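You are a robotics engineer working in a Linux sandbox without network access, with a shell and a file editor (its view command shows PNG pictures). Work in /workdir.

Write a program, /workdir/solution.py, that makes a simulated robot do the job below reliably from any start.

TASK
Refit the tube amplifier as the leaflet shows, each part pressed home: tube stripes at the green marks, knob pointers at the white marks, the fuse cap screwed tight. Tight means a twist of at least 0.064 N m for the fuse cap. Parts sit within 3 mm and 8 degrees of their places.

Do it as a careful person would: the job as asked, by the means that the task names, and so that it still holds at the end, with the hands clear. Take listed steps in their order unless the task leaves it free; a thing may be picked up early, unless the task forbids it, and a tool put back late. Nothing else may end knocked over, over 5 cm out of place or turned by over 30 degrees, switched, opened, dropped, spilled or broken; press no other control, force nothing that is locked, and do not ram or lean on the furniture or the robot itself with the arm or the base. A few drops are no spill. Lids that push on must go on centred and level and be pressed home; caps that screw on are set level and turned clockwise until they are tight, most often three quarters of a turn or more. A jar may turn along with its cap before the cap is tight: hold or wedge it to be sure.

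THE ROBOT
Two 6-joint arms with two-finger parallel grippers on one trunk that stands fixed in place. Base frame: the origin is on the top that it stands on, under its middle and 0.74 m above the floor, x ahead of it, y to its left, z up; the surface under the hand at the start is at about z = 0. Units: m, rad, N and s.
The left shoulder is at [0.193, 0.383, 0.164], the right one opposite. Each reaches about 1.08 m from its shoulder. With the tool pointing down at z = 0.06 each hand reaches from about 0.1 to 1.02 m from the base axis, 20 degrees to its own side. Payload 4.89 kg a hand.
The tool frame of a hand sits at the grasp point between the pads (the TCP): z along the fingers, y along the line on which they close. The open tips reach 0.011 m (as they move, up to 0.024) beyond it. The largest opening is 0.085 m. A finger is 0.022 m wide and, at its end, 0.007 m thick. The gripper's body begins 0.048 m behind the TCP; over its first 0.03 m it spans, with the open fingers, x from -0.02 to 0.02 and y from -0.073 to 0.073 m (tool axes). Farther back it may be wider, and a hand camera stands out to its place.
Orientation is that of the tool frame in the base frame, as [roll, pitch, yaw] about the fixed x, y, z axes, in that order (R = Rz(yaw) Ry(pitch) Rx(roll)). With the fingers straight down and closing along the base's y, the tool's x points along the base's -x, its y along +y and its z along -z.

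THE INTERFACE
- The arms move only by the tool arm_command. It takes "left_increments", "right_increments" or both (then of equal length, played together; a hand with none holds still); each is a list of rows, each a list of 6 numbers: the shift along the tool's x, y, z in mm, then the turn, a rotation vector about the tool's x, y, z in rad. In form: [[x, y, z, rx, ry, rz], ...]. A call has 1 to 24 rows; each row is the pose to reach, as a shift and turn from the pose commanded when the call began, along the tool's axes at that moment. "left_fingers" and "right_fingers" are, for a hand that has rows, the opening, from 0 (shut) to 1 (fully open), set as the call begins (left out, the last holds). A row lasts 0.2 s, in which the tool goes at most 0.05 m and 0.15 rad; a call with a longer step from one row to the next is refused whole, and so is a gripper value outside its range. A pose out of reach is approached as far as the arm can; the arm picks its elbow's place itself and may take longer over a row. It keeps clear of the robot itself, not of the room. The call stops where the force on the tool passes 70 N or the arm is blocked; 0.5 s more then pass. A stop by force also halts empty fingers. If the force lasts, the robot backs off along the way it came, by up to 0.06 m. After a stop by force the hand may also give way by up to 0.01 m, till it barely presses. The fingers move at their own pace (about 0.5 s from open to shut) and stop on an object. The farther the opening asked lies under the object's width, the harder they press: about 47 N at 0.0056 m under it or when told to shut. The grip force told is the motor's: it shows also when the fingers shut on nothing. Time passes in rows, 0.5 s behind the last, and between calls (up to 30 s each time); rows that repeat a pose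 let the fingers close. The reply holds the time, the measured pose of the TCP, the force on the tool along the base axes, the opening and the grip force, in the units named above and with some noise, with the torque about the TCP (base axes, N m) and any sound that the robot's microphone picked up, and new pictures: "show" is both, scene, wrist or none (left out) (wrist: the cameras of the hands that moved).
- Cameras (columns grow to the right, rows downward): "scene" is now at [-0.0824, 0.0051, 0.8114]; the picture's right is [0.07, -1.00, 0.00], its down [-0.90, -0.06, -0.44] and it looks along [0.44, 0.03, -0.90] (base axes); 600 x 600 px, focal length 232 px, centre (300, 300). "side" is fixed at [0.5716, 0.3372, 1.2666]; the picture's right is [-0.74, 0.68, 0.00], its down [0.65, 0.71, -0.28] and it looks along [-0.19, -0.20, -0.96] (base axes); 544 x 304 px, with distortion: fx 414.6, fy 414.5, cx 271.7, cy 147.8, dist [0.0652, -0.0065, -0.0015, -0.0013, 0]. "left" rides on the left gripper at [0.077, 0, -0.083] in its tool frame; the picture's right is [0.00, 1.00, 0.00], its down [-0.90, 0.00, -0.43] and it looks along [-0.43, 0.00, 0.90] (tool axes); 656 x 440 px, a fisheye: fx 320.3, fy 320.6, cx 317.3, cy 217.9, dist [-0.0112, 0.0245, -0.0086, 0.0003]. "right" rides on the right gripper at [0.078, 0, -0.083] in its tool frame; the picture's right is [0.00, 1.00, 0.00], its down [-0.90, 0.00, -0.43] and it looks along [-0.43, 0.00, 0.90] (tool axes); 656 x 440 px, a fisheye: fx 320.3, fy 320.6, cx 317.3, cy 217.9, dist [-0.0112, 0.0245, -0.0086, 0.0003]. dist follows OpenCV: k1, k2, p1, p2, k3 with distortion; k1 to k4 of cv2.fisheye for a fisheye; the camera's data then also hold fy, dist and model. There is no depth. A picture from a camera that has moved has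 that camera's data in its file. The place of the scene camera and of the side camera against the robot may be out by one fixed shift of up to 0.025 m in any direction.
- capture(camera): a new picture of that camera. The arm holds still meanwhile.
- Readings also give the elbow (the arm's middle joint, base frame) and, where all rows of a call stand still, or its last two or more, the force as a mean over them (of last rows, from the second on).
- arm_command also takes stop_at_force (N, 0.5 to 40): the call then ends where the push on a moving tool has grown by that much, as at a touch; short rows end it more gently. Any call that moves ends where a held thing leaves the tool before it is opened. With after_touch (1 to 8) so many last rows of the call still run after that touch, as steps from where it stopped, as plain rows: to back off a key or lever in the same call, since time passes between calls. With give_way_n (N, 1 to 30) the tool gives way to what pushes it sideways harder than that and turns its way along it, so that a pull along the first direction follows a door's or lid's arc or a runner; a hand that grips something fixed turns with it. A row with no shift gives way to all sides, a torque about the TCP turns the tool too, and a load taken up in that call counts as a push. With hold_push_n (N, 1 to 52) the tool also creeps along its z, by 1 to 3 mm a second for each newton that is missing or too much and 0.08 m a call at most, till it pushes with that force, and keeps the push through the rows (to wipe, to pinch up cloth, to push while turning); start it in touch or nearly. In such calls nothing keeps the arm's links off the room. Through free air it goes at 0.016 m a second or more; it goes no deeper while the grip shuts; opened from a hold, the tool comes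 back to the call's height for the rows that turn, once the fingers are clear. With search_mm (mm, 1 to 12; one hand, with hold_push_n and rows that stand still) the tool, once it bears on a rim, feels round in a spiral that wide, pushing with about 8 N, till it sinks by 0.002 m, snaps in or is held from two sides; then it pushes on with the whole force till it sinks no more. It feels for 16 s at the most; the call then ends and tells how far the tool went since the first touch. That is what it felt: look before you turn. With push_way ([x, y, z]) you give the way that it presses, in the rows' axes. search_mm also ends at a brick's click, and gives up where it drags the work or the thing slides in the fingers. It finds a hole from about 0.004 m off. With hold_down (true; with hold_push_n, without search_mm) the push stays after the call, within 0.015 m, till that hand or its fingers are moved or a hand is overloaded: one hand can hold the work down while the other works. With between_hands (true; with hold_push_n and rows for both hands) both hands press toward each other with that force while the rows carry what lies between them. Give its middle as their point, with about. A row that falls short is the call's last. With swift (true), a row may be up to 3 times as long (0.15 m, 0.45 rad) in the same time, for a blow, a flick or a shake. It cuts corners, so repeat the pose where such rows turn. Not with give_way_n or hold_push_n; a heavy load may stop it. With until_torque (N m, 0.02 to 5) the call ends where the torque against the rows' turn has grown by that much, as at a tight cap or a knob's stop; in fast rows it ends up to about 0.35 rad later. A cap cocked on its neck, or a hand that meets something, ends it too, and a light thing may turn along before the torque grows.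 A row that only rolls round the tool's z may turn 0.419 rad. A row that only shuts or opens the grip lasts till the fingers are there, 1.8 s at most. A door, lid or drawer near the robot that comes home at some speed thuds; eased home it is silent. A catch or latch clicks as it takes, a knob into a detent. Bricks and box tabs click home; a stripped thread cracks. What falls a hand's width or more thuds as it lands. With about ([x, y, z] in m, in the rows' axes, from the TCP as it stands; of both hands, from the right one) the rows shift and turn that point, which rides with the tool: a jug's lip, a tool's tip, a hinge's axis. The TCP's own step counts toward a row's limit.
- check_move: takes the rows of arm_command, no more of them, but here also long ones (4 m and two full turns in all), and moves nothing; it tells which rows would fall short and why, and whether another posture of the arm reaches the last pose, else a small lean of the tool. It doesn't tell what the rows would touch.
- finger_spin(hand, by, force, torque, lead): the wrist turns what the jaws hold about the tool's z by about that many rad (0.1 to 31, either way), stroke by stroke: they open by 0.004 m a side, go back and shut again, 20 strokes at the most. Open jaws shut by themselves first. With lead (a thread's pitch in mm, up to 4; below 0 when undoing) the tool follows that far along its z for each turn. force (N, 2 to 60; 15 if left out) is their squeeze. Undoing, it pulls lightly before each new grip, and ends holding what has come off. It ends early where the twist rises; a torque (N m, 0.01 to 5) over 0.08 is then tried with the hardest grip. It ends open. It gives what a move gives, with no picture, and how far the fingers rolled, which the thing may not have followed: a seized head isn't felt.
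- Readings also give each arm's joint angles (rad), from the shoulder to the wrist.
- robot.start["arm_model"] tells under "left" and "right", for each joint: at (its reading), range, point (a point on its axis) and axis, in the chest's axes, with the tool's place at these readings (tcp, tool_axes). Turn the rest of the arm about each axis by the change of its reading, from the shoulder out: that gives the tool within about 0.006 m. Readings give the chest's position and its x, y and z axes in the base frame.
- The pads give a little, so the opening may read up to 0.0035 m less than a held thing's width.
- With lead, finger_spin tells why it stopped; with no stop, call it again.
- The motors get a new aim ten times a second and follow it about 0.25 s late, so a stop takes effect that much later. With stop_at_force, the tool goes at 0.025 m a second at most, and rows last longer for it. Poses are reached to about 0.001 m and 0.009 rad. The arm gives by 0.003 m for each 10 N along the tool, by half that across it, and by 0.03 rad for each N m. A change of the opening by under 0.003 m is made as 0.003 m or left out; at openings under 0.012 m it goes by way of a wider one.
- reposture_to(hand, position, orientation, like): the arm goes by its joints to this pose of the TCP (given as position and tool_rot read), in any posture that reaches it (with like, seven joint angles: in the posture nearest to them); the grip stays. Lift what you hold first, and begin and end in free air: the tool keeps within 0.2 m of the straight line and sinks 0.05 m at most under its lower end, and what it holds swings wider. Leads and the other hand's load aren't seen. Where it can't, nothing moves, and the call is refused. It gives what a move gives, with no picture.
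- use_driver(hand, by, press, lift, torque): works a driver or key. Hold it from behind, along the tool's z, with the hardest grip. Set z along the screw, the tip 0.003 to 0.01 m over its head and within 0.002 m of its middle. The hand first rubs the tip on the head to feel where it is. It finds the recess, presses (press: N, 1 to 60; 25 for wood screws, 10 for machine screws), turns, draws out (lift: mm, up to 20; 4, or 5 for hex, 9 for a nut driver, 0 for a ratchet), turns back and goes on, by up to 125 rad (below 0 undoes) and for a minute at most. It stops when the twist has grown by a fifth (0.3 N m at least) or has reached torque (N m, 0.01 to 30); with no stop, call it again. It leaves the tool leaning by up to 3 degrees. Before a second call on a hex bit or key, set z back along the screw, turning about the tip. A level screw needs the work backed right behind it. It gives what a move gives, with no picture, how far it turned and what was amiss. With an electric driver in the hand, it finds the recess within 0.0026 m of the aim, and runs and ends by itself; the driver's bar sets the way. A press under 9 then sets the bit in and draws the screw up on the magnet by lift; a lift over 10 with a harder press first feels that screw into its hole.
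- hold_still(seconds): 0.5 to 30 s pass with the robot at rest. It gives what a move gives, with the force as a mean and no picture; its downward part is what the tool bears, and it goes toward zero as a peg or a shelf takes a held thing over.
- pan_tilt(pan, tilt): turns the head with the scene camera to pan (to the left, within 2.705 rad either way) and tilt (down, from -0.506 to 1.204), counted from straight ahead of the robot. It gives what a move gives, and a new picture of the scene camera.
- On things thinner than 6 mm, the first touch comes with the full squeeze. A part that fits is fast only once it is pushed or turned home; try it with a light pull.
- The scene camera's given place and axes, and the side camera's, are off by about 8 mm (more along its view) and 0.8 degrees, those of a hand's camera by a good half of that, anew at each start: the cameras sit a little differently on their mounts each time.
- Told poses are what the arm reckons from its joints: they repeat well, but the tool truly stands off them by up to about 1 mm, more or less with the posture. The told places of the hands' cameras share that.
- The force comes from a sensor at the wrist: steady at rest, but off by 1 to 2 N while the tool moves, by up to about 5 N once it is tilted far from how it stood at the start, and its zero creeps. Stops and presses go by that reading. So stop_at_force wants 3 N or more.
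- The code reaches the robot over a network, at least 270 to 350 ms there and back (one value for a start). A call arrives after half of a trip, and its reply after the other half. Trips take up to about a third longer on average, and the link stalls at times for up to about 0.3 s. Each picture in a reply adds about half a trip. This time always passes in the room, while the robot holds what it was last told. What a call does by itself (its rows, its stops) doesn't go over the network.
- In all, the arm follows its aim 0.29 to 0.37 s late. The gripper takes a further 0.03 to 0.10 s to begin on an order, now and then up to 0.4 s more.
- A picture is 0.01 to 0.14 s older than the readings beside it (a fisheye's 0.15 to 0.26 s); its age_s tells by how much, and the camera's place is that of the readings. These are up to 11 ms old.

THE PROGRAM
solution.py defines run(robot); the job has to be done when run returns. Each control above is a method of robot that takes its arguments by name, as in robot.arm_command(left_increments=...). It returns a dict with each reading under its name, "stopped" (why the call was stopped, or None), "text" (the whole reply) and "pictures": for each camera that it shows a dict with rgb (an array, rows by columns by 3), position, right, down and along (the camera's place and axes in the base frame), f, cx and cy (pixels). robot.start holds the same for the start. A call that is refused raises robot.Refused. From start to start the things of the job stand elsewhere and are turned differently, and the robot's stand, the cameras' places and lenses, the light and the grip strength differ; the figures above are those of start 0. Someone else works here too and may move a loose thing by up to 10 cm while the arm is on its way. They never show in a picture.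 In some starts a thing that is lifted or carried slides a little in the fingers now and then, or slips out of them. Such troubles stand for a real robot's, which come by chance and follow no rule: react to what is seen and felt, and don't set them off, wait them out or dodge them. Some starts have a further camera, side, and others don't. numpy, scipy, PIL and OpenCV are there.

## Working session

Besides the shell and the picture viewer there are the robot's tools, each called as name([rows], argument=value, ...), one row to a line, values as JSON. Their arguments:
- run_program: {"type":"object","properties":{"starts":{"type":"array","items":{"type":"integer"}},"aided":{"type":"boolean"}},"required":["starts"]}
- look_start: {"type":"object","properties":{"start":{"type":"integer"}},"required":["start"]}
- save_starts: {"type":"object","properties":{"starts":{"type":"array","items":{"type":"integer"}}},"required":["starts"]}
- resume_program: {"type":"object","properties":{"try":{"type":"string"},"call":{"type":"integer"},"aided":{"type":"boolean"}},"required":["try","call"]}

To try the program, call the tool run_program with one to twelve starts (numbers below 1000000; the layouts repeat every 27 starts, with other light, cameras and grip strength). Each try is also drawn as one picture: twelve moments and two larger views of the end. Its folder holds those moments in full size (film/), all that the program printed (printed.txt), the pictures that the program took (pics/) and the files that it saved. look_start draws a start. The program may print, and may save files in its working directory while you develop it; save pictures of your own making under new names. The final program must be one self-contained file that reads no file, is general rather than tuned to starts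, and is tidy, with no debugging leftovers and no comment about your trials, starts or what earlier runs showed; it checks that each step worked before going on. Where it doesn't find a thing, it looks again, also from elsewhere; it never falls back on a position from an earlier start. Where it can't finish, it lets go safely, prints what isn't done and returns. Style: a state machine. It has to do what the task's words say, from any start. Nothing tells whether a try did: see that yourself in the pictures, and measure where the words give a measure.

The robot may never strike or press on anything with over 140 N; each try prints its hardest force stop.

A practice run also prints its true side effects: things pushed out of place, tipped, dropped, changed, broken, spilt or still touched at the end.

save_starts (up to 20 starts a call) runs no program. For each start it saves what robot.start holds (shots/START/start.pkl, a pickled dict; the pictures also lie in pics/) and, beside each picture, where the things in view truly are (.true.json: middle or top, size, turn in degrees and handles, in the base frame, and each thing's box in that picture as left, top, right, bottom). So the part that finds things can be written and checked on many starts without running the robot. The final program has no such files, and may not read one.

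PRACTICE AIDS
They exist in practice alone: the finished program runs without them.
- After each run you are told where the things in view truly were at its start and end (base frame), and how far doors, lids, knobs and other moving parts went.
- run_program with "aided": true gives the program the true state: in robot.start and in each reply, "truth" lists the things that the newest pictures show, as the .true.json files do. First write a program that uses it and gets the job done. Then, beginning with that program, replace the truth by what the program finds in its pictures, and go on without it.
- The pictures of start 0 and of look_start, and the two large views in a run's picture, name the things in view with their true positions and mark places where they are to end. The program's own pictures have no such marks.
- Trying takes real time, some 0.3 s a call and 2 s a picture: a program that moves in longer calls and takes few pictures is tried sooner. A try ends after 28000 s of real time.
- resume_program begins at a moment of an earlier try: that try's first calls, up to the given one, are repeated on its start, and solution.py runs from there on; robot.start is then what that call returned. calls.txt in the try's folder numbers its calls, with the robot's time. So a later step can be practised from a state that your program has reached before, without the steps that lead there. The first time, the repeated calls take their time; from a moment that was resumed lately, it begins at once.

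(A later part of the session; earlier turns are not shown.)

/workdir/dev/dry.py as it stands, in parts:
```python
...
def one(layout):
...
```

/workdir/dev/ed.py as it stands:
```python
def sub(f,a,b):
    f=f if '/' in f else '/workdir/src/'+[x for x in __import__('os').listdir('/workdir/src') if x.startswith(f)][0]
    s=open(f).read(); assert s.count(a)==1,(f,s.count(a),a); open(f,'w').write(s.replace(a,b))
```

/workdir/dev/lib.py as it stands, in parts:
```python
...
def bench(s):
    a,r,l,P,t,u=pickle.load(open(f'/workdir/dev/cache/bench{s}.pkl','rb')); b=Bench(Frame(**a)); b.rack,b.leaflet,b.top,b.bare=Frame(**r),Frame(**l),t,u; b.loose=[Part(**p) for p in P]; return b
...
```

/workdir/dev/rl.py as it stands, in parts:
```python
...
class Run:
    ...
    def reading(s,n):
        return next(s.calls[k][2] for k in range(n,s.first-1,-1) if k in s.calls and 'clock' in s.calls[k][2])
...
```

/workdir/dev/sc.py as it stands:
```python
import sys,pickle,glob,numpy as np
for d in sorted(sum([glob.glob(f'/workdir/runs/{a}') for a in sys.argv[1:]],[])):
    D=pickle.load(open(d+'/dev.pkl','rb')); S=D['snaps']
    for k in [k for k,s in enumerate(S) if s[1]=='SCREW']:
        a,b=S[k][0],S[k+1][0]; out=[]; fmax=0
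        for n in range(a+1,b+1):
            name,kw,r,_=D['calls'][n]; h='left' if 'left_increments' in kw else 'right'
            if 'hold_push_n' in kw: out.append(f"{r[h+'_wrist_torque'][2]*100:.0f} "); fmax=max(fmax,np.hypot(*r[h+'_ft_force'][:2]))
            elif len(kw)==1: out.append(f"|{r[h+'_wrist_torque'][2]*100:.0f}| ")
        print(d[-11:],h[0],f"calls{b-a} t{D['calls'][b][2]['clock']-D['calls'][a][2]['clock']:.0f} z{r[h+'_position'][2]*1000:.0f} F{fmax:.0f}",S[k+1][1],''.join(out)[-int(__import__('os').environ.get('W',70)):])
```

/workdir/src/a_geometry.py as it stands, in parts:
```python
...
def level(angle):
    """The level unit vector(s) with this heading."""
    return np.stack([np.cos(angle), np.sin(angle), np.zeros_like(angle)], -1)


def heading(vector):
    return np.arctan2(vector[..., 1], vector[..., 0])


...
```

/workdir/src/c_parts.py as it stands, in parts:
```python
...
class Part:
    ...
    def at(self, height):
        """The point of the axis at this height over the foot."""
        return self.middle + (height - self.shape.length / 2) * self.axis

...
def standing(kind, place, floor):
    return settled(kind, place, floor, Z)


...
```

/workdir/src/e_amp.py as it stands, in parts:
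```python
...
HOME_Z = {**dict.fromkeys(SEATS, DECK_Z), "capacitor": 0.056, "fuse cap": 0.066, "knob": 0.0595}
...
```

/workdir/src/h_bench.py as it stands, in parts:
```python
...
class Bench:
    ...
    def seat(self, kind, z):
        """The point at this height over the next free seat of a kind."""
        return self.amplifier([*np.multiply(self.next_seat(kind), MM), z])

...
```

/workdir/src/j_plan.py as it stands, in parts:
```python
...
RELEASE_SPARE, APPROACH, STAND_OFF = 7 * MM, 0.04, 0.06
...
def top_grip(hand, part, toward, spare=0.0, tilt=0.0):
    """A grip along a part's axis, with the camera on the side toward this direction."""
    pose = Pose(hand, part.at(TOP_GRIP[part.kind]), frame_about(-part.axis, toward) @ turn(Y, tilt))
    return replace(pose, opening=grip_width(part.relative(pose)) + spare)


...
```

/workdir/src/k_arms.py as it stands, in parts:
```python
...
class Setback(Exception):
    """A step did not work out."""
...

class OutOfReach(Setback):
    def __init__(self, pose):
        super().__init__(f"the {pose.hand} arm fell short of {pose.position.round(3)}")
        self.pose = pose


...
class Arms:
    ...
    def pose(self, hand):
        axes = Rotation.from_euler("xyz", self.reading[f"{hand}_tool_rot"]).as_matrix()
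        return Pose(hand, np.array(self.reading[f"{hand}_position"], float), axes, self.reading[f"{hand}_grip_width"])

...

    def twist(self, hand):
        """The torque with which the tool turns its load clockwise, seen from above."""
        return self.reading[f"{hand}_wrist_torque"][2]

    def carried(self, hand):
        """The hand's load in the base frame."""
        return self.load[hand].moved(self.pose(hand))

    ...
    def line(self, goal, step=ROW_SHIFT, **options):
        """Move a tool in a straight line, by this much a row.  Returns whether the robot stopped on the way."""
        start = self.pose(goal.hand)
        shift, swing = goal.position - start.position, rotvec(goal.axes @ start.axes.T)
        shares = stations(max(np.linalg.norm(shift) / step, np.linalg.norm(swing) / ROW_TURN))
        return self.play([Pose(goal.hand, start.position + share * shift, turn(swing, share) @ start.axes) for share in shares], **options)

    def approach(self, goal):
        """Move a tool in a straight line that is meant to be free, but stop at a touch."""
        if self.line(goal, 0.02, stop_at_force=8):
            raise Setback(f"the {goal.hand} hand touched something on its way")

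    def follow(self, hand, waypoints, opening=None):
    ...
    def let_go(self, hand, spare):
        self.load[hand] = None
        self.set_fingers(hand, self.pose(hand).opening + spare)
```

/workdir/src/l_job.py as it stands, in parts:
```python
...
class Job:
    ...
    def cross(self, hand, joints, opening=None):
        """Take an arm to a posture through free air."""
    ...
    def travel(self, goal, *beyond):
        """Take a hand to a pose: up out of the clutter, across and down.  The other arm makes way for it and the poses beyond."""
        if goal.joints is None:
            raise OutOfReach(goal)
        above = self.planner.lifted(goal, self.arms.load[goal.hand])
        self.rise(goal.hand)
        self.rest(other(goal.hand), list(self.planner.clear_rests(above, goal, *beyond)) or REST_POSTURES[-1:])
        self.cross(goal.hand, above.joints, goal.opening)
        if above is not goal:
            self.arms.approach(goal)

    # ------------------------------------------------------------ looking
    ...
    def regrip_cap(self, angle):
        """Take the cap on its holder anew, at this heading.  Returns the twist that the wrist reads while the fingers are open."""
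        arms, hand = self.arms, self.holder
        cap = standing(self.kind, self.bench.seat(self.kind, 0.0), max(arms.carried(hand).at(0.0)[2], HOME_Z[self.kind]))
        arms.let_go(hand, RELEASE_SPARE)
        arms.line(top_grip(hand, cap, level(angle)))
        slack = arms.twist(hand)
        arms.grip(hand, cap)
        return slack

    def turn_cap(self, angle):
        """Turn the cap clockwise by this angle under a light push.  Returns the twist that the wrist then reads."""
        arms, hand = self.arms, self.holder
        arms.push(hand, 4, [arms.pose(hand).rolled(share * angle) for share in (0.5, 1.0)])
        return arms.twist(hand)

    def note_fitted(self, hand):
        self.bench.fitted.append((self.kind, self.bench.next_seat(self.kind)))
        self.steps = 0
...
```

```bash
cd /workdir; cp -r src bak/src_1229_1330; cat dev/ed.py; cat > dev/e9.py <<'E'
from ed import *
sub('k','''    def twist(self, hand):
        """The torque with which the tool turns its load clockwise, seen from above."""
        return self.reading[f"{hand}_wrist_torque"][2]
''','''    def twist(self, hand, about):
        """The torque with which the tool turns its load about this point, clockwise as seen from above."""
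        return self.reading[f"{hand}_wrist_torque"][2] + np.cross(self.pose(hand).position - about, self.reading[f"{hand}_ft_force"])[2]
''')
sub('k','''class OutOfReach(Setback):
    def __init__(self, pose):
        super().__init__(f"the {pose.hand} arm fell short of {pose.position.round(3)}")
        self.pose = pose
''','''class OutOfReach(Setback):
    def __init__(self, pose, trouble="fell short of"):
        super().__init__(f"the {pose.hand} arm {trouble} {pose.position.round(3)}")
        self.pose = pose
''')
sub('k','''    def approach(self, goal):
        """Move a tool in a straight line that is meant to be free, but stop at a touch."""
        if self.line(goal, 0.02, stop_at_force=8):
            raise Setback(f"the {goal.hand} hand touched something on its way")
''','''    def probe(self, goal):
        """Move a tool in a straight line that is meant to be free, but stop at a touch.  Returns whether there was one."""
        return self.line(goal, 0.02, stop_at_force=8)

    def approach(self, goal):
        if self.probe(goal):
            raise Setback(f"the {goal.hand} hand touched something on its way")
''')
sub('l','''        if above is not goal:
            self.arms.approach(goal)
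''','''        if above is not goal and self.arms.probe(goal):
            self.needs_survey = True
            raise OutOfReach(goal, "touched something on its way to")
''')
sub('l','''        """Take the cap on its holder anew, at this heading.  Returns the twist that the wrist reads while the fingers are open."""
        arms, hand = self.arms, self.holder
        cap = standing(self.kind, self.bench.seat(self.kind, 0.0), max(arms.carried(hand).at(0.0)[2], HOME_Z[self.kind]))
        arms.let_go(hand, RELEASE_SPARE)
        arms.line(top_grip(hand, cap, level(angle)))
        slack = arms.twist(hand)
''','''        """Take the cap on its holder anew, at this heading.  Returns the twist that the wrist reads while the fingers are open.

        An arm that has given way to a load ends its next move off by as much, so a second move centres the hand."""
        arms, hand = self.arms, self.holder
        cap = standing(self.kind, self.bench.seat(self.kind, 0.0), max(arms.carried(hand).at(0.0)[2], HOME_Z[self.kind]))
        arms.let_go(hand, RELEASE_SPARE)
        for _ in range(2):
            arms.line(top_grip(hand, cap, level(angle)))
        slack = arms.twist(hand, cap.middle)
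''')
sub('l','''        return arms.twist(hand)

    def note_fitted(self, hand):
''','''        return arms.twist(hand, self.bench.seat(self.kind, 0.0))

    def note_fitted(self, hand):
        print(f"A {self.kind} is fitted.")
''')
E
cd dev; python e9.py; sed -n '/def screw/,/def unscrew/p' ../src/l_job.py; cat dry.py
```

```text
def sub(f,a,b):
    f=f if '/' in f else '/workdir/src/'+[x for x in __import__('os').listdir('/workdir/src') if x.startswith(f)][0]
    s=open(f).read(); assert s.count(a)==1,(f,s.count(a),a); open(f,'w').write(s.replace(a,b))
    def screw(self):
        """Turn the cap clockwise, step by step, till it takes the twist of a tight cap twice in a row.  One that binds too soon is cocked."""
        slacks, turned = [], 0.0
        while turned < MOST_TURN:
            slacks.append(self.regrip_cap(self.angles[0]))
            for step in -np.diff(self.angles):
                turned += step
                if all(self.turn_cap(angle) > np.median(slacks) + TIGHT_TWIST for angle in (step, 0.07)):
                    return State.RELEASE if turned > LEAST_TURN else State.UNSCREW
        return State.UNSCREW

    def unscrew(self):
from lib import *
import lib
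from multiprocessing import Pool
class Fake:
    class Refused(Exception): pass
    def __init__(s,layout):
        st=pickle.load(open(f'/workdir/shots/{layout}/start.pkl','rb')) if os.path.exists(f'/workdir/shots/{layout}/start.pkl') else pickle.load(open('/workdir/shots/0/start.pkl','rb'))
        s.start={k:v for k,v in st.items() if k!='pictures'}; s.r=dict(s.start); s.t=0; s.n=0; s.turned=0; s.log=[]; s.worst={}
    def reply(s,text='',stopped=None): s.n+=1; s.t+=0.9; return dict(s.r,text=text,stopped=stopped,pictures={})
    def capture(s,camera): s.t+=1; return s.reply()
    def arm_command(s,**kw):
        h='left' if 'left_increments' in kw else 'right'; job=s.job; p0=job.arms.pose(h); rows=np.array(kw[h+'_increments']); prev=np.zeros(6); text=''; stopped=None
        assert 1<=len(rows)<=24
        if h+'_fingers' in kw:
            w=kw[h+'_fingers']*0.085
            if w==0 and s.state not in('NUDGE','TAMP'):
                part=job.arms.carried(other(h)) if job.arms.load[other(h)] else (job.part if s.state=='PICK' else standing('fuse cap',p0.position,0.07))
                w=grip_width(part.relative(p0))
            s.r[h+'_grip_width']=w
        obst=Obstacles(job.planner.solids(job.part if s.state in('PICK','NUDGE') else None)+job.arms.solids(other(h))[:12]); q0=p0.joints
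        if s.state=='TAMP' and 'stop_at_force' in kw: rows=rows[rows[:,2]<28.5]
        for r in rows:
            if np.linalg.norm(r[:3]-prev[:3])>50 or np.linalg.norm(rotvec(turn(prev[3:],1).T@turn(r[3:],1)))>0.15: s.log.append(f'LONG ROW in {s.state}')
            s.t+=max(0.2,np.linalg.norm(r[:3]-prev[:3])/25 if 'stop_at_force' in kw else 0); prev=r
            p=Pose(h,p0(r[:3]*MM),p0.axes@turn(r[3:],1),s.r[h+'_grip_width'])
            if p.joints is None: s.log.append(f'no ik {s.state} {p.position.round(3)}'); continue
            if q0 is not None and np.abs(p.joints-q0).max()>0.6: s.log.append(f'joint jump {s.state} {(p.joints-q0).round(2)}')
            q0=p.joints
            room=min(obst.room(p.points(12),0.02),obst.link_room(h,p.joints,0.02)[0]+LINK_MARGIN)
            if room<0.0005: s.log.append(f'TOUCH {s.state} {job.kind} {h} {room*1000:.0f} {p.position.round(3)}')
            s.r[h+'_position'],s.r[h+'_tool_rot'],s.r[h+'_joint angles']=p.position,Rotation.from_matrix(p.axes).as_euler('xyz'),np.insert(p.joints,2,0)
        s.r[h+'_wrist_torque']=[0,0,0.0]
        if kw.get('hold_push_n',0)>20 and s.state=='PRESS': text='heard: snap'
        if s.state=='SCREW' and kw.get('hold_push_n')==4:
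            s.turned+=abs(rows[-1,5])
            if s.turned>13: s.r[h+'_wrist_torque']=[0,0,0.3]; s.log.append(f'arc {np.degrees(job.angles[0]):.0f}..{np.degrees(job.angles[-1]):.0f}') if np.ptp(job.angles)<0.5 else 0
        return s.reply(text,stopped)
def one(layout):
    t0=time.process_time(); F=Fake(layout); job=F.job=Job(F); B=bench(layout); rnd=np.random.default_rng(layout); seq=[]
    while B.missing('knob'): B.loose.append(standing('knob',(0.019,-0.291),0))
    for p in B.loose:
        if p.kind=='knob': p.mark=level(rnd.uniform(-3.14,3.14))
        if p.kind in TUBES and p.is_upright: p.mark=level(np.pi+rnd.uniform(-.78,.78))
    if os.environ.get('TOPPLE'):
        for k,p in enumerate(B.loose):
            axis=rising(rnd.uniform(-3.14,3.14),p.shape.resting_rise)
            if p.kind in SHORT: B.loose[k]=settled(p.kind,p.middle,0.0,axis if rnd.random()<0.7 else -Z)
            if p.kind=='fuse': B.loose[k]=settled(p.kind,p.middle+0.012*level(rnd.uniform(0,6.28)),RACK_Z,axis)
    job.arms.look=lambda h:F.capture(h); job.calibrate=lambda v:setattr(job.bench,'amplifier',B.amplifier); job.find_amplifier_again=lambda *v:0
    job.bench.survey=lambda v:job.bench.__dict__.update({k:getattr(B,k) for k in('rack','leaflet','top','bare','loose')})
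    def sight(h):
        if job.part.kind=='knob' and job.part.is_upright and job.part.mark is None: job.part.mark=level(rnd.uniform(-3.14,3.14))
        job.views=[0]; job.part.certainty=1.0*(job.part.kind in TWO_ENDED); return True
    def measure(h,v):
        l=job.arms.load[h]
        if l.kind in TUBES and l.mark is None and rnd.random()<0.8: l.mark=frame_about(l.axis)@level(rnd.uniform(-3.14,3.14))
        return job.arms.carried(h)
    job.sight,job.measure=sight,measure; lib.locate=lambda v,a,*_:(a,5); lib.print=lambda x:F.log.append(f'[{job.kind}] '+x)
    step=job.step
    def st(x):
        F.state=x.name; seq.append(x.name)
        if os.environ.get('FROM') and x.name=='CHOOSE' and job.bench.rack is not None and not job.bench.fitted:
            job.bench.fitted=[(k,s) for k in SEATS for s in SEATS[k]][:int(os.environ['FROM'])]
            for k,s in job.bench.fitted: B.loose.remove(next(p for p in B.loose if p.kind==k))
        if os.environ.get('FROM') and not os.environ.get('TOPPLE'): print(x.name,job.kind,job.holder,None if job.part is None else job.part.middle.round(3),f'cpu{time.process_time()-t0:.0f}',flush=True); assert len(seq)<60
        out=step(x)
        if os.environ.get('TRACE') and x.name in('PICK','SET_DOWN','RECOVER'):
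            print(layout,x.name,job.kind,[(h[0],job.arms.pose(h).position.round(2),job.arms.joints(h).round(2)) for h in HANDS if job.arms.pose(h).position[2]<0.25],F.log[-1:] if x.name=='RECOVER' else '',f'cpu{time.process_time()-t0:.0f}',flush=True)
        if seq.count('RECOVER')>5: job.steps=999
        return out
    job.step=st; job.run()
    out=list(dict.fromkeys(x for x in F.log if 'refitted' not in x))
    print(layout,f'cpu{time.process_time()-t0:.0f} t{F.t:.0f} n{F.n}',{k:seq.count(k) for k in('PASS_OVER','NUDGE','SET_DOWN','RECOVER') if k in seq},out[:7],len(out) if len(out)>7 else '',flush=True)
if __name__=='__main__':
    L=[int(a) for a in sys.argv[1:]] or range(27)
    one(L[0]) if len(L)==1 else Pool(2).map(one,L,1)
```

run_program(starts=[28,30,31,33,34,36,38,39,44,47,48,52], aided=true)

```text
start 28: the program ran to its end; ended at 445 s after 188 calls; force stops 0; side effects: none; picture: runs/023_start28/film.png
truly, at the start (base frame, m): cartridge fuse middle [0.361, 0.369, 0.02], turned -113.0 degrees; brown based tube middle [0.508, 0.379, 0.065], turned -93.0 degrees; blue capacitor middle [0.132, -0.303, 0.015], turned 173.0 degrees; blue capacitor middle [0.448, -0.204, 0.015], turned -156.0 degrees; black based tube middle [0.533, 0.44, 0.055], turned -143.0 degrees; black based tube middle [0.483, 0.318, 0.055], turned -101.0 degrees; black based tube middle [0.447, 0.404, 0.055], turned -78.0 degrees; black based tube middle [0.254, 0.437, 0.015], turned 24.0 degrees; red based tube middle [0.472, 0.465, 0.042], turned -88.0 degrees; shield can middle [0.511, -0.059, 0.019], turned 125.0 degrees; red based tube middle [0.422, 0.343, 0.042], turned -148.0 degrees; shield can middle [0.556, -0.266, 0.019], turned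 62.0 degrees; red based tube middle [0.267, 0.355, 0.014], turned 98.0 degrees; shield can middle [0.419, -0.303, 0.019], turned -28.0 degrees; pointer knob middle [0.256, -0.156, 0.01], turned -81.0 degrees; pointer knob middle [0.279, -0.362, 0.01], turned 169.0 degrees
truly, at the end (base frame, m): cartridge fuse middle [0.304, -0.096, 0.072], turned -112.0 degrees; brown based tube middle [0.508, 0.379, 0.065], turned -93.0 degrees; blue capacitor middle [0.132, -0.303, 0.015], turned 173.0 degrees; blue capacitor middle [0.448, -0.204, 0.015], turned -156.0 degrees; black based tube middle [0.533, 0.44, 0.055], turned -143.0 degrees; black based tube middle [0.483, 0.318, 0.055], turned -101.0 degrees; black based tube middle [0.447, 0.404, 0.055], turned -78.0 degrees; black based tube middle [0.254, 0.437, 0.015], turned 24.0 degrees; red based tube middle [0.472, 0.465, 0.042], turned -88.0 degrees; shield can middle [0.511, -0.059, 0.019], turned 125.0 degrees; red based tube middle [0.422, 0.343, 0.042], turned -148.0 degrees; shield can middle [0.556, -0.266, 0.019], turned 62.0 degrees; red based tube middle [0.267, 0.355, 0.014], turned 98.0 degrees; shield can middle [0.419, -0.303, 0.019], turned -28.0 degrees; pointer knob middle [0.256, -0.156, 0.01], turned -81.0 degrees; pointer knob middle [0.279, -0.362, 0.01], turned 169.0 degrees

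start 30: the program ran to its end; ended at 399 s after 190 calls; force stops 0; side effects: none; picture: runs/023_start30/film.png
truly, at the start (base frame, m): cartridge fuse middle [0.22, 0.245, 0.02], turned -98.0 degrees; brown based tube middle [0.359, 0.293, 0.065], turned -78.0 degrees; blue capacitor middle [0.418, -0.387, 0.015], turned 161.0 degrees; blue capacitor middle [0.471, -0.241, 0.015], turned -98.0 degrees; black based tube middle [0.525, 0.327, 0.015], turned 170.0 degrees; black based tube middle [0.484, 0.279, 0.015], turned -141.0 degrees; black based tube middle [0.294, 0.302, 0.055], turned -63.0 degrees; black based tube middle [0.279, 0.496, 0.015], turned 42.0 degrees; red based tube middle [0.478, 0.479, 0.014], turned 41.0 degrees; shield can middle [0.517, 0.019, 0.019], turned -140.0 degrees; red based tube middle [0.285, 0.237, 0.042], turned -133.0 degrees; shield can middle [0.617, -0.37, 0.019], turned -79.0 degrees; red based tube middle [0.229, 0.311, 0.042], turned -90.0 degrees; shield can middle [0.563, -0.482, 0.019], turned -127.0 degrees; pointer knob middle [0.189, -0.112, 0.01], turned 49.0 degrees; pointer knob middle [0.196, -0.326, 0.01], turned 2.0 degrees
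truly, at the end (base frame, m): cartridge fuse middle [0.304, -0.146, 0.072], turned -101.0 degrees; brown based tube middle [0.359, 0.293, 0.065], turned -78.0 degrees; blue capacitor middle [0.418, -0.387, 0.015], turned 161.0 degrees; blue capacitor middle [0.471, -0.241, 0.015], turned -98.0 degrees; black based tube middle [0.525, 0.327, 0.015], turned 170.0 degrees; black based tube middle [0.484, 0.279, 0.015], turned -141.0 degrees; black based tube middle [0.294, 0.302, 0.055], turned -63.0 degrees; black based tube middle [0.279, 0.496, 0.015], turned 42.0 degrees; red based tube middle [0.478, 0.479, 0.014], turned 41.0 degrees; shield can middle [0.517, 0.019, 0.019], turned -140.0 degrees; red based tube middle [0.285, 0.237, 0.042], turned -133.0 degrees; shield can middle [0.617, -0.37, 0.019], turned -79.0 degrees; red based tube middle [0.229, 0.311, 0.042], turned -90.0 degrees; shield can middle [0.563, -0.482, 0.019], turned -127.0 degrees; pointer knob middle [0.189, -0.112, 0.01], turned 49.0 degrees; pointer knob middle [0.196, -0.326, 0.01], turned 2.0 degrees

start 31: the program ran to its end; ended at 403 s after 190 calls; force stops 0; side effects: none; picture: runs/023_start31/film.png
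truly, at the start (base frame, m): cartridge fuse middle [0.265, 0.343, 0.02], turned -88.0 degrees; brown based tube middle [0.395, 0.414, 0.065], turned -68.0 degrees; blue capacitor middle [0.05, -0.245, 0.015], turned -73.0 degrees; blue capacitor middle [0.399, -0.364, 0.015], turned 32.0 degrees; black based tube middle [0.583, 0.414, 0.015], turned 149.0 degrees; black based tube middle [0.511, 0.3, 0.015], turned 64.0 degrees; black based tube middle [0.329, 0.412, 0.055], turned -53.0 degrees; black based tube middle [0.209, 0.466, 0.015], turned 173.0 degrees; red based tube middle [0.326, 0.478, 0.042], turned -63.0 degrees; shield can middle [0.109, -0.013, 0.019], turned -108.0 degrees; red based tube middle [0.303, 0.254, 0.014], turned -86.0 degrees; shield can middle [0.41, -0.184, 0.019], turned 161.0 degrees; red based tube middle [0.263, 0.409, 0.042], turned -80.0 degrees; shield can middle [0.54, -0.19, 0.019], turned -87.0 degrees; pointer knob middle [0.122, -0.121, 0.01], turned 78.0 degrees; pointer knob middle [0.212, -0.245, 0.01], turned -172.0 degrees
truly, at the end (base frame, m): cartridge fuse middle [0.304, -0.097, 0.072], turned -85.0 degrees; brown based tube middle [0.395, 0.414, 0.065], turned -68.0 degrees; blue capacitor middle [0.05, -0.245, 0.015], turned -73.0 degrees; blue capacitor middle [0.399, -0.364, 0.015], turned 32.0 degrees; black based tube middle [0.583, 0.414, 0.015], turned 149.0 degrees; black based tube middle [0.511, 0.3, 0.015], turned 64.0 degrees; black based tube middle [0.329, 0.412, 0.055], turned -53.0 degrees; black based tube middle [0.209, 0.466, 0.015], turned 173.0 degrees; red based tube middle [0.326, 0.478, 0.042], turned -63.0 degrees; shield can middle [0.109, -0.013, 0.019], turned -108.0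 degrees; red based tube middle [0.303, 0.254, 0.014], turned -86.0 degrees; shield can middle [0.41, -0.184, 0.019], turned 161.0 degrees; red based tube middle [0.263, 0.409, 0.042], turned -80.0 degrees; shield can middle [0.54, -0.19, 0.019], turned -87.0 degrees; pointer knob middle [0.122, -0.121, 0.01], turned 78.0 degrees; pointer knob middle [0.212, -0.245, 0.01], turned -172.0 degrees

start 33: the program ran to its end; ended at 432 s after 192 calls; force stops 0; side effects: none; picture: runs/023_start33/film.png
truly, at the start (base frame, m): cartridge fuse middle [0.284, 0.299, 0.02], turned -90.0 degrees; brown based tube middle [0.504, 0.334, 0.02], turned -41.0 degrees; blue capacitor middle [0.502, 0.013, 0.015], turned 127.0 degrees; blue capacitor middle [0.346, -0.304, 0.015], turned -25.0 degrees; black based tube middle [0.556, 0.511, 0.015], turned 130.0 degrees; black based tube middle [0.462, 0.254, 0.015], turned 100.0 degrees; black based tube middle [0.35, 0.365, 0.055], turned -55.0 degrees; black based tube middle [0.293, 0.561, 0.015], turned 46.0 degrees; red based tube middle [0.434, 0.526, 0.014], turned 115.0 degrees; shield can middle [0.471, -0.244, 0.019], turned -157.0 degrees; red based tube middle [0.35, 0.299, 0.042], turned -125.0 degrees; shield can middle [0.354, -0.433, 0.019], turned -60.0 degrees; red based tube middle [0.284, 0.365, 0.042], turned -82.0 degrees; shield can middle [0.508, -0.058, 0.019], turned -84.0 degrees; pointer knob middle [0.203, -0.207, 0.01], turned 95.0 degrees; pointer knob middle [0.214, -0.297, 0.01], turned -130.0 degrees
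truly, at the end (base frame, m): cartridge fuse middle [0.304, -0.096, 0.072], turned -90.0 degrees; brown based tube middle [0.504, 0.334, 0.02], turned -41.0 degrees; blue capacitor middle [0.502, 0.013, 0.015], turned 127.0 degrees; blue capacitor middle [0.346, -0.304, 0.015], turned -25.0 degrees; black based tube middle [0.556, 0.511, 0.015], turned 130.0 degrees; black based tube middle [0.462, 0.254, 0.015], turned 100.0 degrees; black based tube middle [0.35, 0.365, 0.055], turned -55.0 degrees; black based tube middle [0.293, 0.561, 0.015], turned 46.0 degrees; red based tube middle [0.434, 0.526, 0.014], turned 115.0 degrees; shield can middle [0.471, -0.244, 0.019], turned -157.0 degrees; red based tube middle [0.35, 0.299, 0.042], turned -125.0 degrees; shield can middle [0.354, -0.433, 0.019], turned -60.0 degrees; red based tube middle [0.284, 0.365, 0.042], turned -82.0 degrees; shield can middle [0.508, -0.058, 0.019], turned -84.0 degrees; pointer knob middle [0.203, -0.207, 0.01], turned 95.0 degrees; pointer knob middle [0.214, -0.297, 0.01], turned -130.0 degrees

start 34: the program ran to its end; ended at 460 s after 193 calls; force stops 0; side effects: none; picture: runs/023_start34/film.png
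truly, at the start (base frame, m): cartridge fuse middle [0.247, 0.294, 0.02], turned -99.0 degrees; brown based tube middle [0.541, 0.28, 0.02], turned -126.0 degrees; blue capacitor middle [0.379, -0.376, 0.015], turned -55.0 degrees; blue capacitor middle [0.412, -0.197, 0.015], turned 38.0 degrees; black based tube middle [0.571, 0.44, 0.015], turned 145.0 degrees; black based tube middle [0.378, 0.273, 0.055], turned -87.0 degrees; black based tube middle [0.323, 0.349, 0.055], turned -64.0 degrees; black based tube middle [0.325, 0.522, 0.015], turned 119.0 degrees; red based tube middle [0.333, 0.414, 0.042], turned -74.0 degrees; shield can middle [0.592, -0.434, 0.019], turned 31.0 degrees; red based tube middle [0.312, 0.284, 0.042], turned -134.0 degrees; shield can middle [0.515, -0.24, 0.019], turned 119.0 degrees; red based tube middle [0.258, 0.359, 0.042], turned -91.0 degrees; shield can middle [0.481, -0.408, 0.019], turned -88.0 degrees; pointer knob middle [0.243, -0.188, 0.01], turned 103.0 degrees; pointer knob middle [0.118, -0.165, 0.01], turned 41.0 degrees
truly, at the end (base frame, m): cartridge fuse middle [0.303, -0.096, 0.072], turned -101.0 degrees; brown based tube middle [0.541, 0.28, 0.02], turned -126.0 degrees; blue capacitor middle [0.379, -0.376, 0.015], turned -55.0 degrees; blue capacitor middle [0.412, -0.197, 0.015], turned 38.0 degrees; black based tube middle [0.571, 0.44, 0.015], turned 145.0 degrees; black based tube middle [0.378, 0.273, 0.055], turned -87.0 degrees; black based tube middle [0.323, 0.349, 0.055], turned -64.0 degrees; black based tube middle [0.325, 0.522, 0.015], turned 119.0 degrees; red based tube middle [0.333, 0.414, 0.042], turned -74.0 degrees; shield can middle [0.592, -0.434, 0.019], turned 31.0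 degrees; red based tube middle [0.312, 0.284, 0.042], turned -134.0 degrees; shield can middle [0.515, -0.24, 0.019], turned 119.0 degrees; red based tube middle [0.258, 0.359, 0.042], turned -91.0 degrees; shield can middle [0.481, -0.408, 0.019], turned -88.0 degrees; pointer knob middle [0.243, -0.188, 0.01], turned 103.0 degrees; pointer knob middle [0.118, -0.165, 0.01], turned 41.0 degrees

start 36: the program ran to its end; ended at 455 s after 193 calls; force stops 0; side effects: none; picture: runs/023_start36/film.png
truly, at the start (base frame, m): cartridge fuse middle [0.284, 0.299, 0.02], turned -90.0 degrees; brown based tube middle [0.563, 0.393, 0.02], turned -123.0 degrees; blue capacitor middle [0.42, -0.182, 0.015], turned -35.0 degrees; blue capacitor middle [0.478, -0.271, 0.015], turned -123.0 degrees; black based tube middle [0.472, 0.547, 0.015], turned -161.0 degrees; black based tube middle [0.474, 0.292, 0.015], turned 155.0 degrees; black based tube middle [0.35, 0.365, 0.055], turned -55.0 degrees; black based tube middle [0.284, 0.431, 0.055], turned -105.0 degrees; red based tube middle [0.337, 0.496, 0.014], turned 84.0 degrees; shield can middle [0.078, -0.24, 0.019], turned 29.0 degrees; red based tube middle [0.35, 0.299, 0.042], turned -125.0 degrees; shield can middle [0.468, -0.46, 0.019], turned 36.0 degrees; red based tube middle [0.284, 0.365, 0.042], turned -82.0 degrees; shield can middle [0.646, -0.204, 0.019], turned 40.0 degrees; pointer knob middle [0.188, -0.092, 0.01], turned 165.0 degrees; pointer knob middle [0.25, -0.315, 0.01], turned 178.0 degrees
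truly, at the end (base frame, m): cartridge fuse middle [0.304, -0.097, 0.072], turned -94.0 degrees; brown based tube middle [0.563, 0.393, 0.02], turned -123.0 degrees; blue capacitor middle [0.42, -0.182, 0.015], turned -35.0 degrees; blue capacitor middle [0.478, -0.271, 0.015], turned -123.0 degrees; black based tube middle [0.472, 0.547, 0.015], turned -161.0 degrees; black based tube middle [0.474, 0.292, 0.015], turned 155.0 degrees; black based tube middle [0.35, 0.365, 0.055], turned -55.0 degrees; black based tube middle [0.284, 0.431, 0.055], turned -105.0 degrees; red based tube middle [0.337, 0.496, 0.014], turned 84.0 degrees; shield can middle [0.078, -0.24, 0.019], turned 29.0 degrees; red based tube middle [0.35, 0.299, 0.042], turned -125.0 degrees; shield can middle [0.468, -0.46, 0.019], turned 36.0 degrees; red based tube middle [0.284, 0.365, 0.042], turned -82.0 degrees; shield can middle [0.646, -0.204, 0.019], turned 40.0 degrees; pointer knob middle [0.188, -0.092, 0.01], turned 165.0 degrees; pointer knob middle [0.25, -0.315, 0.01], turned 178.0 degrees

start 38: the program ran to its end; ended at 426 s after 190 calls; force stops 0; side effects: none; picture: runs/023_start38/film.png
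truly, at the start (base frame, m): cartridge fuse middle [0.284, 0.299, 0.02], turned -90.0 degrees; brown based tube middle [0.519, 0.346, 0.02], turned 129.0 degrees; blue capacitor middle [0.408, -0.253, 0.015], turned 71.0 degrees; blue capacitor middle [0.564, -0.256, 0.015], turned 64.0 degrees; black based tube middle [0.56, 0.491, 0.015], turned -141.0 degrees; black based tube middle [0.466, 0.244, 0.016], turned -78.0 degrees; black based tube middle [0.35, 0.365, 0.055], turned -55.0 degrees; black based tube middle [0.239, 0.511, 0.015], turned 97.0 degrees; red based tube middle [0.446, 0.55, 0.014], turned 134.0 degrees; shield can middle [0.112, -0.202, 0.019], turned 163.0 degrees; red based tube middle [0.397, 0.244, 0.033], turned 140.0 degrees; shield can middle [0.536, -0.059, 0.019], turned -160.0 degrees; red based tube middle [0.284, 0.365, 0.042], turned -82.0 degrees; shield can middle [0.49, -0.365, 0.019], turned -77.0 degrees; pointer knob middle [0.189, -0.108, 0.01], turned -82.0 degrees; pointer knob middle [0.205, -0.23, 0.01], turned 24.0 degrees
truly, at the end (base frame, m): cartridge fuse middle [0.304, -0.096, 0.072], turned -91.0 degrees; brown based tube middle [0.519, 0.346, 0.02], turned 129.0 degrees; blue capacitor middle [0.408, -0.253, 0.015], turned 71.0 degrees; blue capacitor middle [0.564, -0.256, 0.015], turned 64.0 degrees; black based tube middle [0.56, 0.491, 0.015], turned -141.0 degrees; black based tube middle [0.466, 0.244, 0.016], turned -78.0 degrees; black based tube middle [0.35, 0.365, 0.055], turned -55.0 degrees; black based tube middle [0.239, 0.511, 0.015], turned 97.0 degrees; red based tube middle [0.446, 0.55, 0.014], turned 134.0 degrees; shield can middle [0.112, -0.202, 0.019], turned 163.0 degrees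; red based tube middle [0.398, 0.244, 0.033], turned 139.0 degrees; shield can middle [0.536, -0.059, 0.019], turned -160.0 degrees; red based tube middle [0.284, 0.365, 0.042], turned -82.0 degrees; shield can middle [0.49, -0.365, 0.019], turned -77.0 degrees; pointer knob middle [0.189, -0.108, 0.01], turned -82.0 degrees; pointer knob middle [0.205, -0.23, 0.01], turned 24.0 degrees

start 39: the program ran to its end; ended at 437 s after 193 calls; force stops 0; side effects: none; picture: runs/023_start39/film.png
truly, at the start (base frame, m): cartridge fuse middle [0.284, 0.299, 0.02], turned -90.0 degrees; brown based tube middle [0.416, 0.365, 0.065], turned -70.0 degrees; blue capacitor middle [0.559, -0.401, 0.015], turned 148.0 degrees; blue capacitor middle [0.512, -0.077, 0.015], turned -166.0 degrees; black based tube middle [0.624, 0.38, 0.015], turned 10.0 degrees; black based tube middle [0.412, 0.247, 0.015], turned 77.0 degrees; black based tube middle [0.35, 0.365, 0.055], turned -55.0 degrees; black based tube middle [0.35, 0.551, 0.015], turned -103.0 degrees; red based tube middle [0.477, 0.501, 0.014], turned 52.0 degrees; shield can middle [0.064, -0.278, 0.019], turned -19.0 degrees; red based tube middle [0.35, 0.299, 0.042], turned -125.0 degrees; shield can middle [0.429, -0.234, 0.019], turned -123.0 degrees; red based tube middle [0.197, 0.305, 0.014], turned -48.0 degrees; shield can middle [0.388, -0.398, 0.019], turned -41.0 degrees; pointer knob middle [0.173, -0.09, 0.01], turned 32.0 degrees; pointer knob middle [0.051, -0.119, 0.01], turned -11.0 degrees
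truly, at the end (base frame, m): cartridge fuse middle [0.303, -0.095, 0.072], turned -90.0 degrees; brown based tube middle [0.416, 0.365, 0.065], turned -70.0 degrees; blue capacitor middle [0.559, -0.401, 0.015], turned 148.0 degrees; blue capacitor middle [0.512, -0.077, 0.015], turned -166.0 degrees; black based tube middle [0.624, 0.38, 0.015], turned 10.0 degrees; black based tube middle [0.412, 0.247, 0.015], turned 77.0 degrees; black based tube middle [0.35, 0.365, 0.055], turned -55.0 degrees; black based tube middle [0.35, 0.551, 0.015], turned -103.0 degrees; red based tube middle [0.477, 0.501, 0.014], turned 52.0 degrees; shield can middle [0.064, -0.278, 0.019], turned -19.0 degrees; red based tube middle [0.35, 0.299, 0.042], turned -125.0 degrees; shield can middle [0.429, -0.234, 0.019], turned -123.0 degrees; red based tube middle [0.197, 0.305, 0.014], turned -48.0 degrees; shield can middle [0.388, -0.398, 0.019], turned -41.0 degrees; pointer knob middle [0.173, -0.09, 0.01], turned 32.0 degrees; pointer knob middle [0.051, -0.119, 0.01], turned -11.0 degrees

start 44: the program ran to its end; ended at 393 s after 187 calls; force stops 0; side effects: none; picture: runs/023_start44/film.png
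truly, at the start (base frame, m): cartridge fuse middle [0.277, 0.243, 0.02], turned -90.0 degrees; brown based tube middle [0.409, 0.308, 0.065], turned -70.0 degrees; blue capacitor middle [0.136, -0.209, 0.015], turned -125.0 degrees; blue capacitor middle [0.577, -0.321, 0.015], turned -101.0 degrees; black based tube middle [0.502, 0.392, 0.015], turned -154.0 degrees; black based tube middle [0.564, 0.247, 0.015], turned -114.0 degrees; black based tube middle [0.343, 0.308, 0.055], turned -55.0 degrees; black based tube middle [0.266, 0.479, 0.015], turned 15.0 degrees; red based tube middle [0.343, 0.374, 0.042], turned -65.0 degrees; shield can middle [0.517, 0.024, 0.019], turned -121.0 degrees; red based tube middle [0.343, 0.242, 0.042], turned -125.0 degrees; shield can middle [0.463, -0.354, 0.019], turned -9.0 degrees; red based tube middle [0.277, 0.309, 0.042], turned -82.0 degrees; shield can middle [0.446, -0.458, 0.019], turned 139.0 degrees; pointer knob middle [0.161, -0.138, 0.01], turned -62.0 degrees; pointer knob middle [0.312, -0.357, 0.01], turned -98.0 degrees
truly, at the end (base frame, m): cartridge fuse middle [0.304, -0.146, 0.072], turned -91.0 degrees; brown based tube middle [0.409, 0.308, 0.065], turned -70.0 degrees; blue capacitor middle [0.136, -0.209, 0.015], turned -125.0 degrees; blue capacitor middle [0.577, -0.321, 0.015], turned -101.0 degrees; black based tube middle [0.502, 0.392, 0.015], turned -154.0 degrees; black based tube middle [0.564, 0.247, 0.015], turned -114.0 degrees; black based tube middle [0.343, 0.308, 0.055], turned -55.0 degrees; black based tube middle [0.266, 0.479, 0.015], turned 15.0 degrees; red based tube middle [0.343, 0.374, 0.042], turned -65.0 degrees; shield can middle [0.517, 0.024, 0.019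], turned -121.0 degrees; red based tube middle [0.343, 0.242, 0.042], turned -125.0 degrees; shield can middle [0.463, -0.354, 0.019], turned -9.0 degrees; red based tube middle [0.277, 0.309, 0.042], turned -82.0 degrees; shield can middle [0.446, -0.458, 0.019], turned 139.0 degrees; pointer knob middle [0.161, -0.138, 0.01], turned -62.0 degrees; pointer knob middle [0.312, -0.357, 0.01], turned -98.0 degrees

start 47: the program ran to its end; ended at 387 s after 185 calls; force stops 0; side effects: none; picture: runs/023_start47/film.png
truly, at the start (base frame, m): cartridge fuse middle [0.341, 0.174, 0.02], turned -84.0 degrees; brown based tube middle [0.466, 0.253, 0.065], turned -64.0 degrees; blue capacitor middle [0.478, -0.515, 0.015], turned 6.0 degrees; blue capacitor middle [0.089, -0.285, 0.015], turned 0.0 degrees; black based tube middle [0.46, 0.319, 0.055], turned -114.0 degrees; black based tube middle [0.473, 0.187, 0.055], turned -72.0 degrees; black based tube middle [0.401, 0.247, 0.055], turned -49.0 degrees; black based tube middle [0.213, 0.364, 0.015], turned -28.0 degrees; red based tube middle [0.318, 0.415, 0.014], turned -104.0 degrees; shield can middle [0.054, -0.165, 0.019], turned -130.0 degrees; red based tube middle [0.407, 0.181, 0.042], turned -119.0 degrees; shield can middle [0.274, -0.284, 0.019], turned 168.0 degrees; red based tube middle [0.13, 0.093, 0.014], turned -92.0 degrees; shield can middle [0.453, -0.383, 0.019], turned -68.0 degrees; pointer knob middle [0.195, -0.24, 0.01], turned -109.0 degrees; pointer knob middle [0.19, -0.366, 0.01], turned -107.0 degrees
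truly, at the end (base frame, m): cartridge fuse middle [0.303, -0.196, 0.072], turned -80.0 degrees; brown based tube middle [0.466, 0.253, 0.065], turned -64.0 degrees; blue capacitor middle [0.478, -0.515, 0.015], turned 6.0 degrees; blue capacitor middle [0.089, -0.285, 0.015], turned 0.0 degrees; black based tube middle [0.46, 0.319, 0.055], turned -114.0 degrees; black based tube middle [0.473, 0.187, 0.055], turned -72.0 degrees; black based tube middle [0.401, 0.247, 0.055], turned -49.0 degrees; red based tube middle [0.318, 0.415, 0.014], turned -104.0 degrees; shield can middle [0.054, -0.165, 0.019], turned -130.0 degrees; red based tube middle [0.407, 0.181, 0.042], turned -119.0 degrees; shield can middle [0.274, -0.284, 0.019], turned 168.0 degrees; red based tube middle [0.13, 0.093, 0.014], turned -92.0 degrees; shield can middle [0.453, -0.383, 0.019], turned -68.0 degrees; pointer knob middle [0.195, -0.24, 0.01], turned -109.0 degrees; pointer knob middle [0.19, -0.366, 0.01], turned -107.0 degrees; pointer knob middle [0.255, -0.406, 0.01], turned 176.0 degrees

start 48: the program ran to its end; ended at 424 s after 193 calls; force stops 0; side effects: none; picture: runs/023_start48/film.png
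truly, at the start (base frame, m): cartridge fuse middle [0.275, 0.282, 0.02], turned -90.0 degrees; brown based tube middle [0.511, 0.41, 0.02], turned -84.0 degrees; blue capacitor middle [0.57, -0.264, 0.015], turned -120.0 degrees; blue capacitor middle [0.366, -0.207, 0.015], turned 39.0 degrees; black based tube middle [0.532, 0.513, 0.015], turned 153.0 degrees; black based tube middle [0.529, 0.336, 0.015], turned -20.0 degrees; black based tube middle [0.341, 0.348, 0.055], turned -55.0 degrees; black based tube middle [0.27, 0.497, 0.015], turned -114.0 degrees; red based tube middle [0.37, 0.529, 0.014], turned -76.0 degrees; shield can middle [0.304, -0.369, 0.019], turned -86.0 degrees; red based tube middle [0.341, 0.282, 0.042], turned -125.0 degrees; shield can middle [0.524, -0.097, 0.019], turned -174.0 degrees; red based tube middle [0.275, 0.348, 0.042], turned -82.0 degrees; shield can middle [0.615, -0.382, 0.019], turned -54.0 degrees; pointer knob middle [0.26, -0.175, 0.01], turned -38.0 degrees; pointer knob middle [0.094, -0.175, 0.01], turned 20.0 degrees
truly, at the end (base frame, m): cartridge fuse middle [0.304, -0.096, 0.072], turned -89.0 degrees; brown based tube middle [0.511, 0.41, 0.02], turned -84.0 degrees; blue capacitor middle [0.57, -0.264, 0.015], turned -120.0 degrees; blue capacitor middle [0.366, -0.207, 0.015], turned 39.0 degrees; black based tube middle [0.532, 0.513, 0.015], turned 153.0 degrees; black based tube middle [0.529, 0.336, 0.015], turned -20.0 degrees; black based tube middle [0.341, 0.348, 0.055], turned -55.0 degrees; black based tube middle [0.27, 0.497, 0.015], turned -114.0 degrees; red based tube middle [0.37, 0.529, 0.014], turned -76.0 degrees; shield can middle [0.304, -0.369, 0.019], turned -86.0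 degrees; red based tube middle [0.341, 0.282, 0.042], turned -125.0 degrees; shield can middle [0.524, -0.097, 0.019], turned -174.0 degrees; red based tube middle [0.275, 0.348, 0.042], turned -82.0 degrees; shield can middle [0.615, -0.382, 0.019], turned -54.0 degrees; pointer knob middle [0.26, -0.175, 0.01], turned -38.0 degrees; pointer knob middle [0.094, -0.175, 0.01], turned 20.0 degrees

start 52: the program ran to its end; ended at 411 s after 187 calls; force stops 0; side effects: none; picture: runs/023_start52/film.png
truly, at the start (base frame, m): cartridge fuse middle [0.184, 0.199, 0.02], turned -90.0 degrees; brown based tube middle [0.316, 0.265, 0.065], turned -70.0 degrees; blue capacitor middle [0.436, -0.266, 0.015], turned -101.0 degrees; blue capacitor middle [0.404, -0.544, 0.015], turned -178.0 degrees; black based tube middle [0.461, 0.257, 0.015], turned -143.0 degrees; black based tube middle [0.412, 0.135, 0.015], turned 173.0 degrees; black based tube middle [0.25, 0.265, 0.055], turned -55.0 degrees; black based tube middle [-0.008, 0.258, 0.015], turned 112.0 degrees; red based tube middle [0.25, 0.331, 0.042], turned -65.0 degrees; shield can middle [0.427, -0.08, 0.019], turned 106.0 degrees; red based tube middle [0.25, 0.199, 0.042], turned -125.0 degrees; shield can middle [0.267, -0.46, 0.019], turned 155.0 degrees; red based tube middle [0.184, 0.265, 0.042], turned -82.0 degrees; shield can middle [0.51, -0.408, 0.019], turned 96.0 degrees; pointer knob middle [0.083, -0.087, 0.01], turned 82.0 degrees; pointer knob middle [0.019, -0.291, 0.01], turned -157.0 degrees
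truly, at the end (base frame, m): cartridge fuse middle [0.203, -0.196, 0.072], turned -90.0 degrees; brown based tube middle [0.316, 0.265, 0.065], turned -70.0 degrees; blue capacitor middle [0.436, -0.266, 0.015], turned -101.0 degrees; blue capacitor middle [0.404, -0.544, 0.015], turned -178.0 degrees; black based tube middle [0.461, 0.257, 0.015], turned -143.0 degrees; black based tube middle [0.412, 0.135, 0.015], turned 173.0 degrees; black based tube middle [0.25, 0.265, 0.055], turned -55.0 degrees; black based tube middle [-0.008, 0.258, 0.015], turned 112.0 degrees; red based tube middle [0.25, 0.331, 0.042], turned -65.0 degrees; shield can middle [0.427, -0.08, 0.019], turned 106.0 degrees; red based tube middle [0.25, 0.199, 0.042], turned -125.0 degrees; shield can middle [0.267, -0.46, 0.019], turned 155.0 degrees; red based tube middle [0.184, 0.265, 0.042], turned -82.0 degrees; shield can middle [0.51, -0.408, 0.019], turned 96.0 degrees; pointer knob middle [0.083, -0.087, 0.01], turned 82.0 degrees; pointer knob middle [0.019, -0.291, 0.01], turned -157.0 degrees
```

```bash
cd /workdir; W=150 python dev/sc.py '023*'; grep -h '!!\|mem' runs/023*/log.txt | grep -v 'is fitted\|Not fitted' | cut -c1-120 | paste - - 
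```

```text
023_start28 l calls85 t148 z103 F5 RELEASE 0 0 -1 1 |0| |-1| -3 0 -1 -1 0 -1 0 1 0 |-1| |-1| -1 -1 0 0 0 0 0 0 0 |-1| |-2| 0 -2 0 -1 0 0 0 -1 1 |-2| |-2| 0 -1 0 -1 -1 1 -1 0 0 |-1| |-2| 3 9 10 
023_start30 r calls86 t140 z105 F9 RELEASE  1 1 2 0 0 2 0 |0| |-1| -1 -1 -1 2 0 2 2 1 1 |1| |-1| 0 1 0 3 1 -1 -1 1 3 |1| |-1| 3 1 2 1 3 1 -3 0 0 |-1| |0| 1 1 2 3 0 1 -2 1 1 |-2| |-2| 3 9 22 20 
023_start31 r calls86 t138 z104 F6 RELEASE -3 -1 0 -3 0 -1 -2 0 0 |-2| |-2| -2 -2 0 0 -1 -1 -1 -2 -2 |-4| |-3| -3 -1 -4 -3 -2 -2 -4 -4 -4 |-1| |-2| -3 -1 -1 0 -1 -1 -1 -4 0 |-3| |-3| 0 7 25 43 
023_start33 r calls86 t150 z101 F6 RELEASE | -1 0 0 -1 -2 -2 2 1 -1 |-2| |-3| -1 0 -1 -2 0 -1 1 -1 -1 |1| |-1| -3 0 -2 -1 -2 0 -3 -1 -1 |-1| |-2| 0 -1 -1 -2 -3 -1 -2 -2 -1 |-4| |-5| -1 7 19 20 
023_start34 l calls85 t134 z103 F12 RELEASE 4 3 |1| |1| 1 2 1 1 4 4 3 4 3 |1| |1| 2 2 3 3 3 3 3 4 2 |1| |1| 4 2 4 4 5 5 5 4 6 |4| |2| 2 4 3 5 6 5 6 6 6 |4| |3| 0 5 4 4 4 4 2 6 3 |4| |3| 6 12 15 
023_start36 l calls85 t147 z106 F7 RELEASE 3 3 |1| |1| 2 2 2 4 3 2 3 4 3 |1| |1| 2 3 2 2 2 4 2 4 3 |1| |1| 3 2 2 3 3 3 3 3 2 |2| |1| 3 2 2 2 2 3 3 2 3 |0| |0| 2 1 1 3 2 1 4 2 3 |0| |0| 7 11 12 
023_start38 r calls86 t151 z105 F9 RELEASE | |0| 2 3 3 1 2 2 0 1 0 |0| |-2| 0 2 2 3 0 2 3 0 2 |0| |-1| 1 2 1 1 3 1 -1 0 2 |1| |1| 2 2 2 2 2 1 3 1 2 |-2| |1| 1 2 1 3 3 3 5 4 0 |1| |1| 3 4 13 11 
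023_start39 l calls85 t136 z103 F9 RELEASE  |-1| 1 2 1 0 0 -1 2 1 2 |0| |-1| 0 1 1 1 1 1 1 1 3 |1| |-2| 0 2 1 1 3 0 2 2 2 |1| |-1| 0 2 1 3 1 3 2 2 3 |0| |-1| 0 1 0 2 1 2 3 3 2 |-1| |0| 3 11 12 
023_start44 r calls86 t141 z102 F10 RELEASE |-2| 2 2 2 2 2 3 1 1 2 |0| |-1| 1 0 0 -1 0 2 1 3 2 |-1| |0| 0 1 1 2 1 1 2 2 0 |-1| |1| 0 1 1 1 1 0 2 1 1 |0| |-1| 1 2 0 2 1 1 0 0 1 |0| |0| 3 9 36 26 
023_start47 r calls85 t138 z104 F6 RELEASE  1 |-2| |-1| -1 -1 -1 -1 -1 0 1 1 -1 |-1| |-3| -2 -2 0 0 -1 0 1 -1 0 |-1| |-2| 0 -1 0 0 0 1 0 0 -1 |-2| |-3| 0 -1 -1 0 -1 -1 0 0 -1 |-1| |-2| 5 10 10 
023_start48 l calls86 t135 z102 F5 RELEASE  3 0 1 -1 0 0 1 1 |0| |0| 1 1 0 -1 1 1 -1 0 -2 |-1| |0| 2 0 1 1 0 0 2 2 1 |0| |-1| 1 0 -1 -1 1 0 0 -1 2 |1| |1| 1 1 1 1 1 1 1 2 1 |1| |-2| 5 10 24 24 
023_start52 r calls85 t144 z102 F11 RELEASE |-1| |0| 2 1 1 2 1 1 2 3 1 |-1| |0| 0 2 0 2 3 1 1 4 1 |1| |3| 2 1 0 2 3 3 4 3 2 |-1| |3| 4 4 2 3 3 3 4 2 3 |1| |1| 2 3 4 3 3 2 2 2 3 |0| |-1| 7 13 26 
   missing [] mem474 now140	!! The fuse cap takes a twist of 0.12 N m after 716 degrees.
   missing [] mem471 now140	!! The fuse cap takes a twist of 0.21 N m after 728 degrees.
   missing [] mem475 now140	!! The fuse cap takes a twist of 0.45 N m after 728 degrees.
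   missing [] mem479 now140	!! The fuse cap takes a twist of 0.23 N m after 728 degrees.
   missing [] mem475 now140	!! The fuse cap takes a twist of 0.13 N m after 716 degrees.
   missing [] mem480 now140	!! The fuse cap takes a twist of 0.11 N m after 716 degrees.
   missing [] mem538 now140	!! The fuse cap takes a twist of 0.11 N m after 728 degrees.
   missing [] mem532 now140	!! The fuse cap takes a twist of 0.13 N m after 716 degrees.
   missing [] mem475 now140	!! The fuse cap takes a twist of 0.26 N m after 728 degrees.
   missing [] mem477 now140	!! The fuse cap takes a twist of 0.12 N m after 716 degrees.
   missing [] mem477 now140	!! The fuse cap takes a twist of 0.24 N m after 728 degrees.
   missing [] mem465 now140	!! The fuse cap takes a twist of 0.26 N m after 716 degrees.
```

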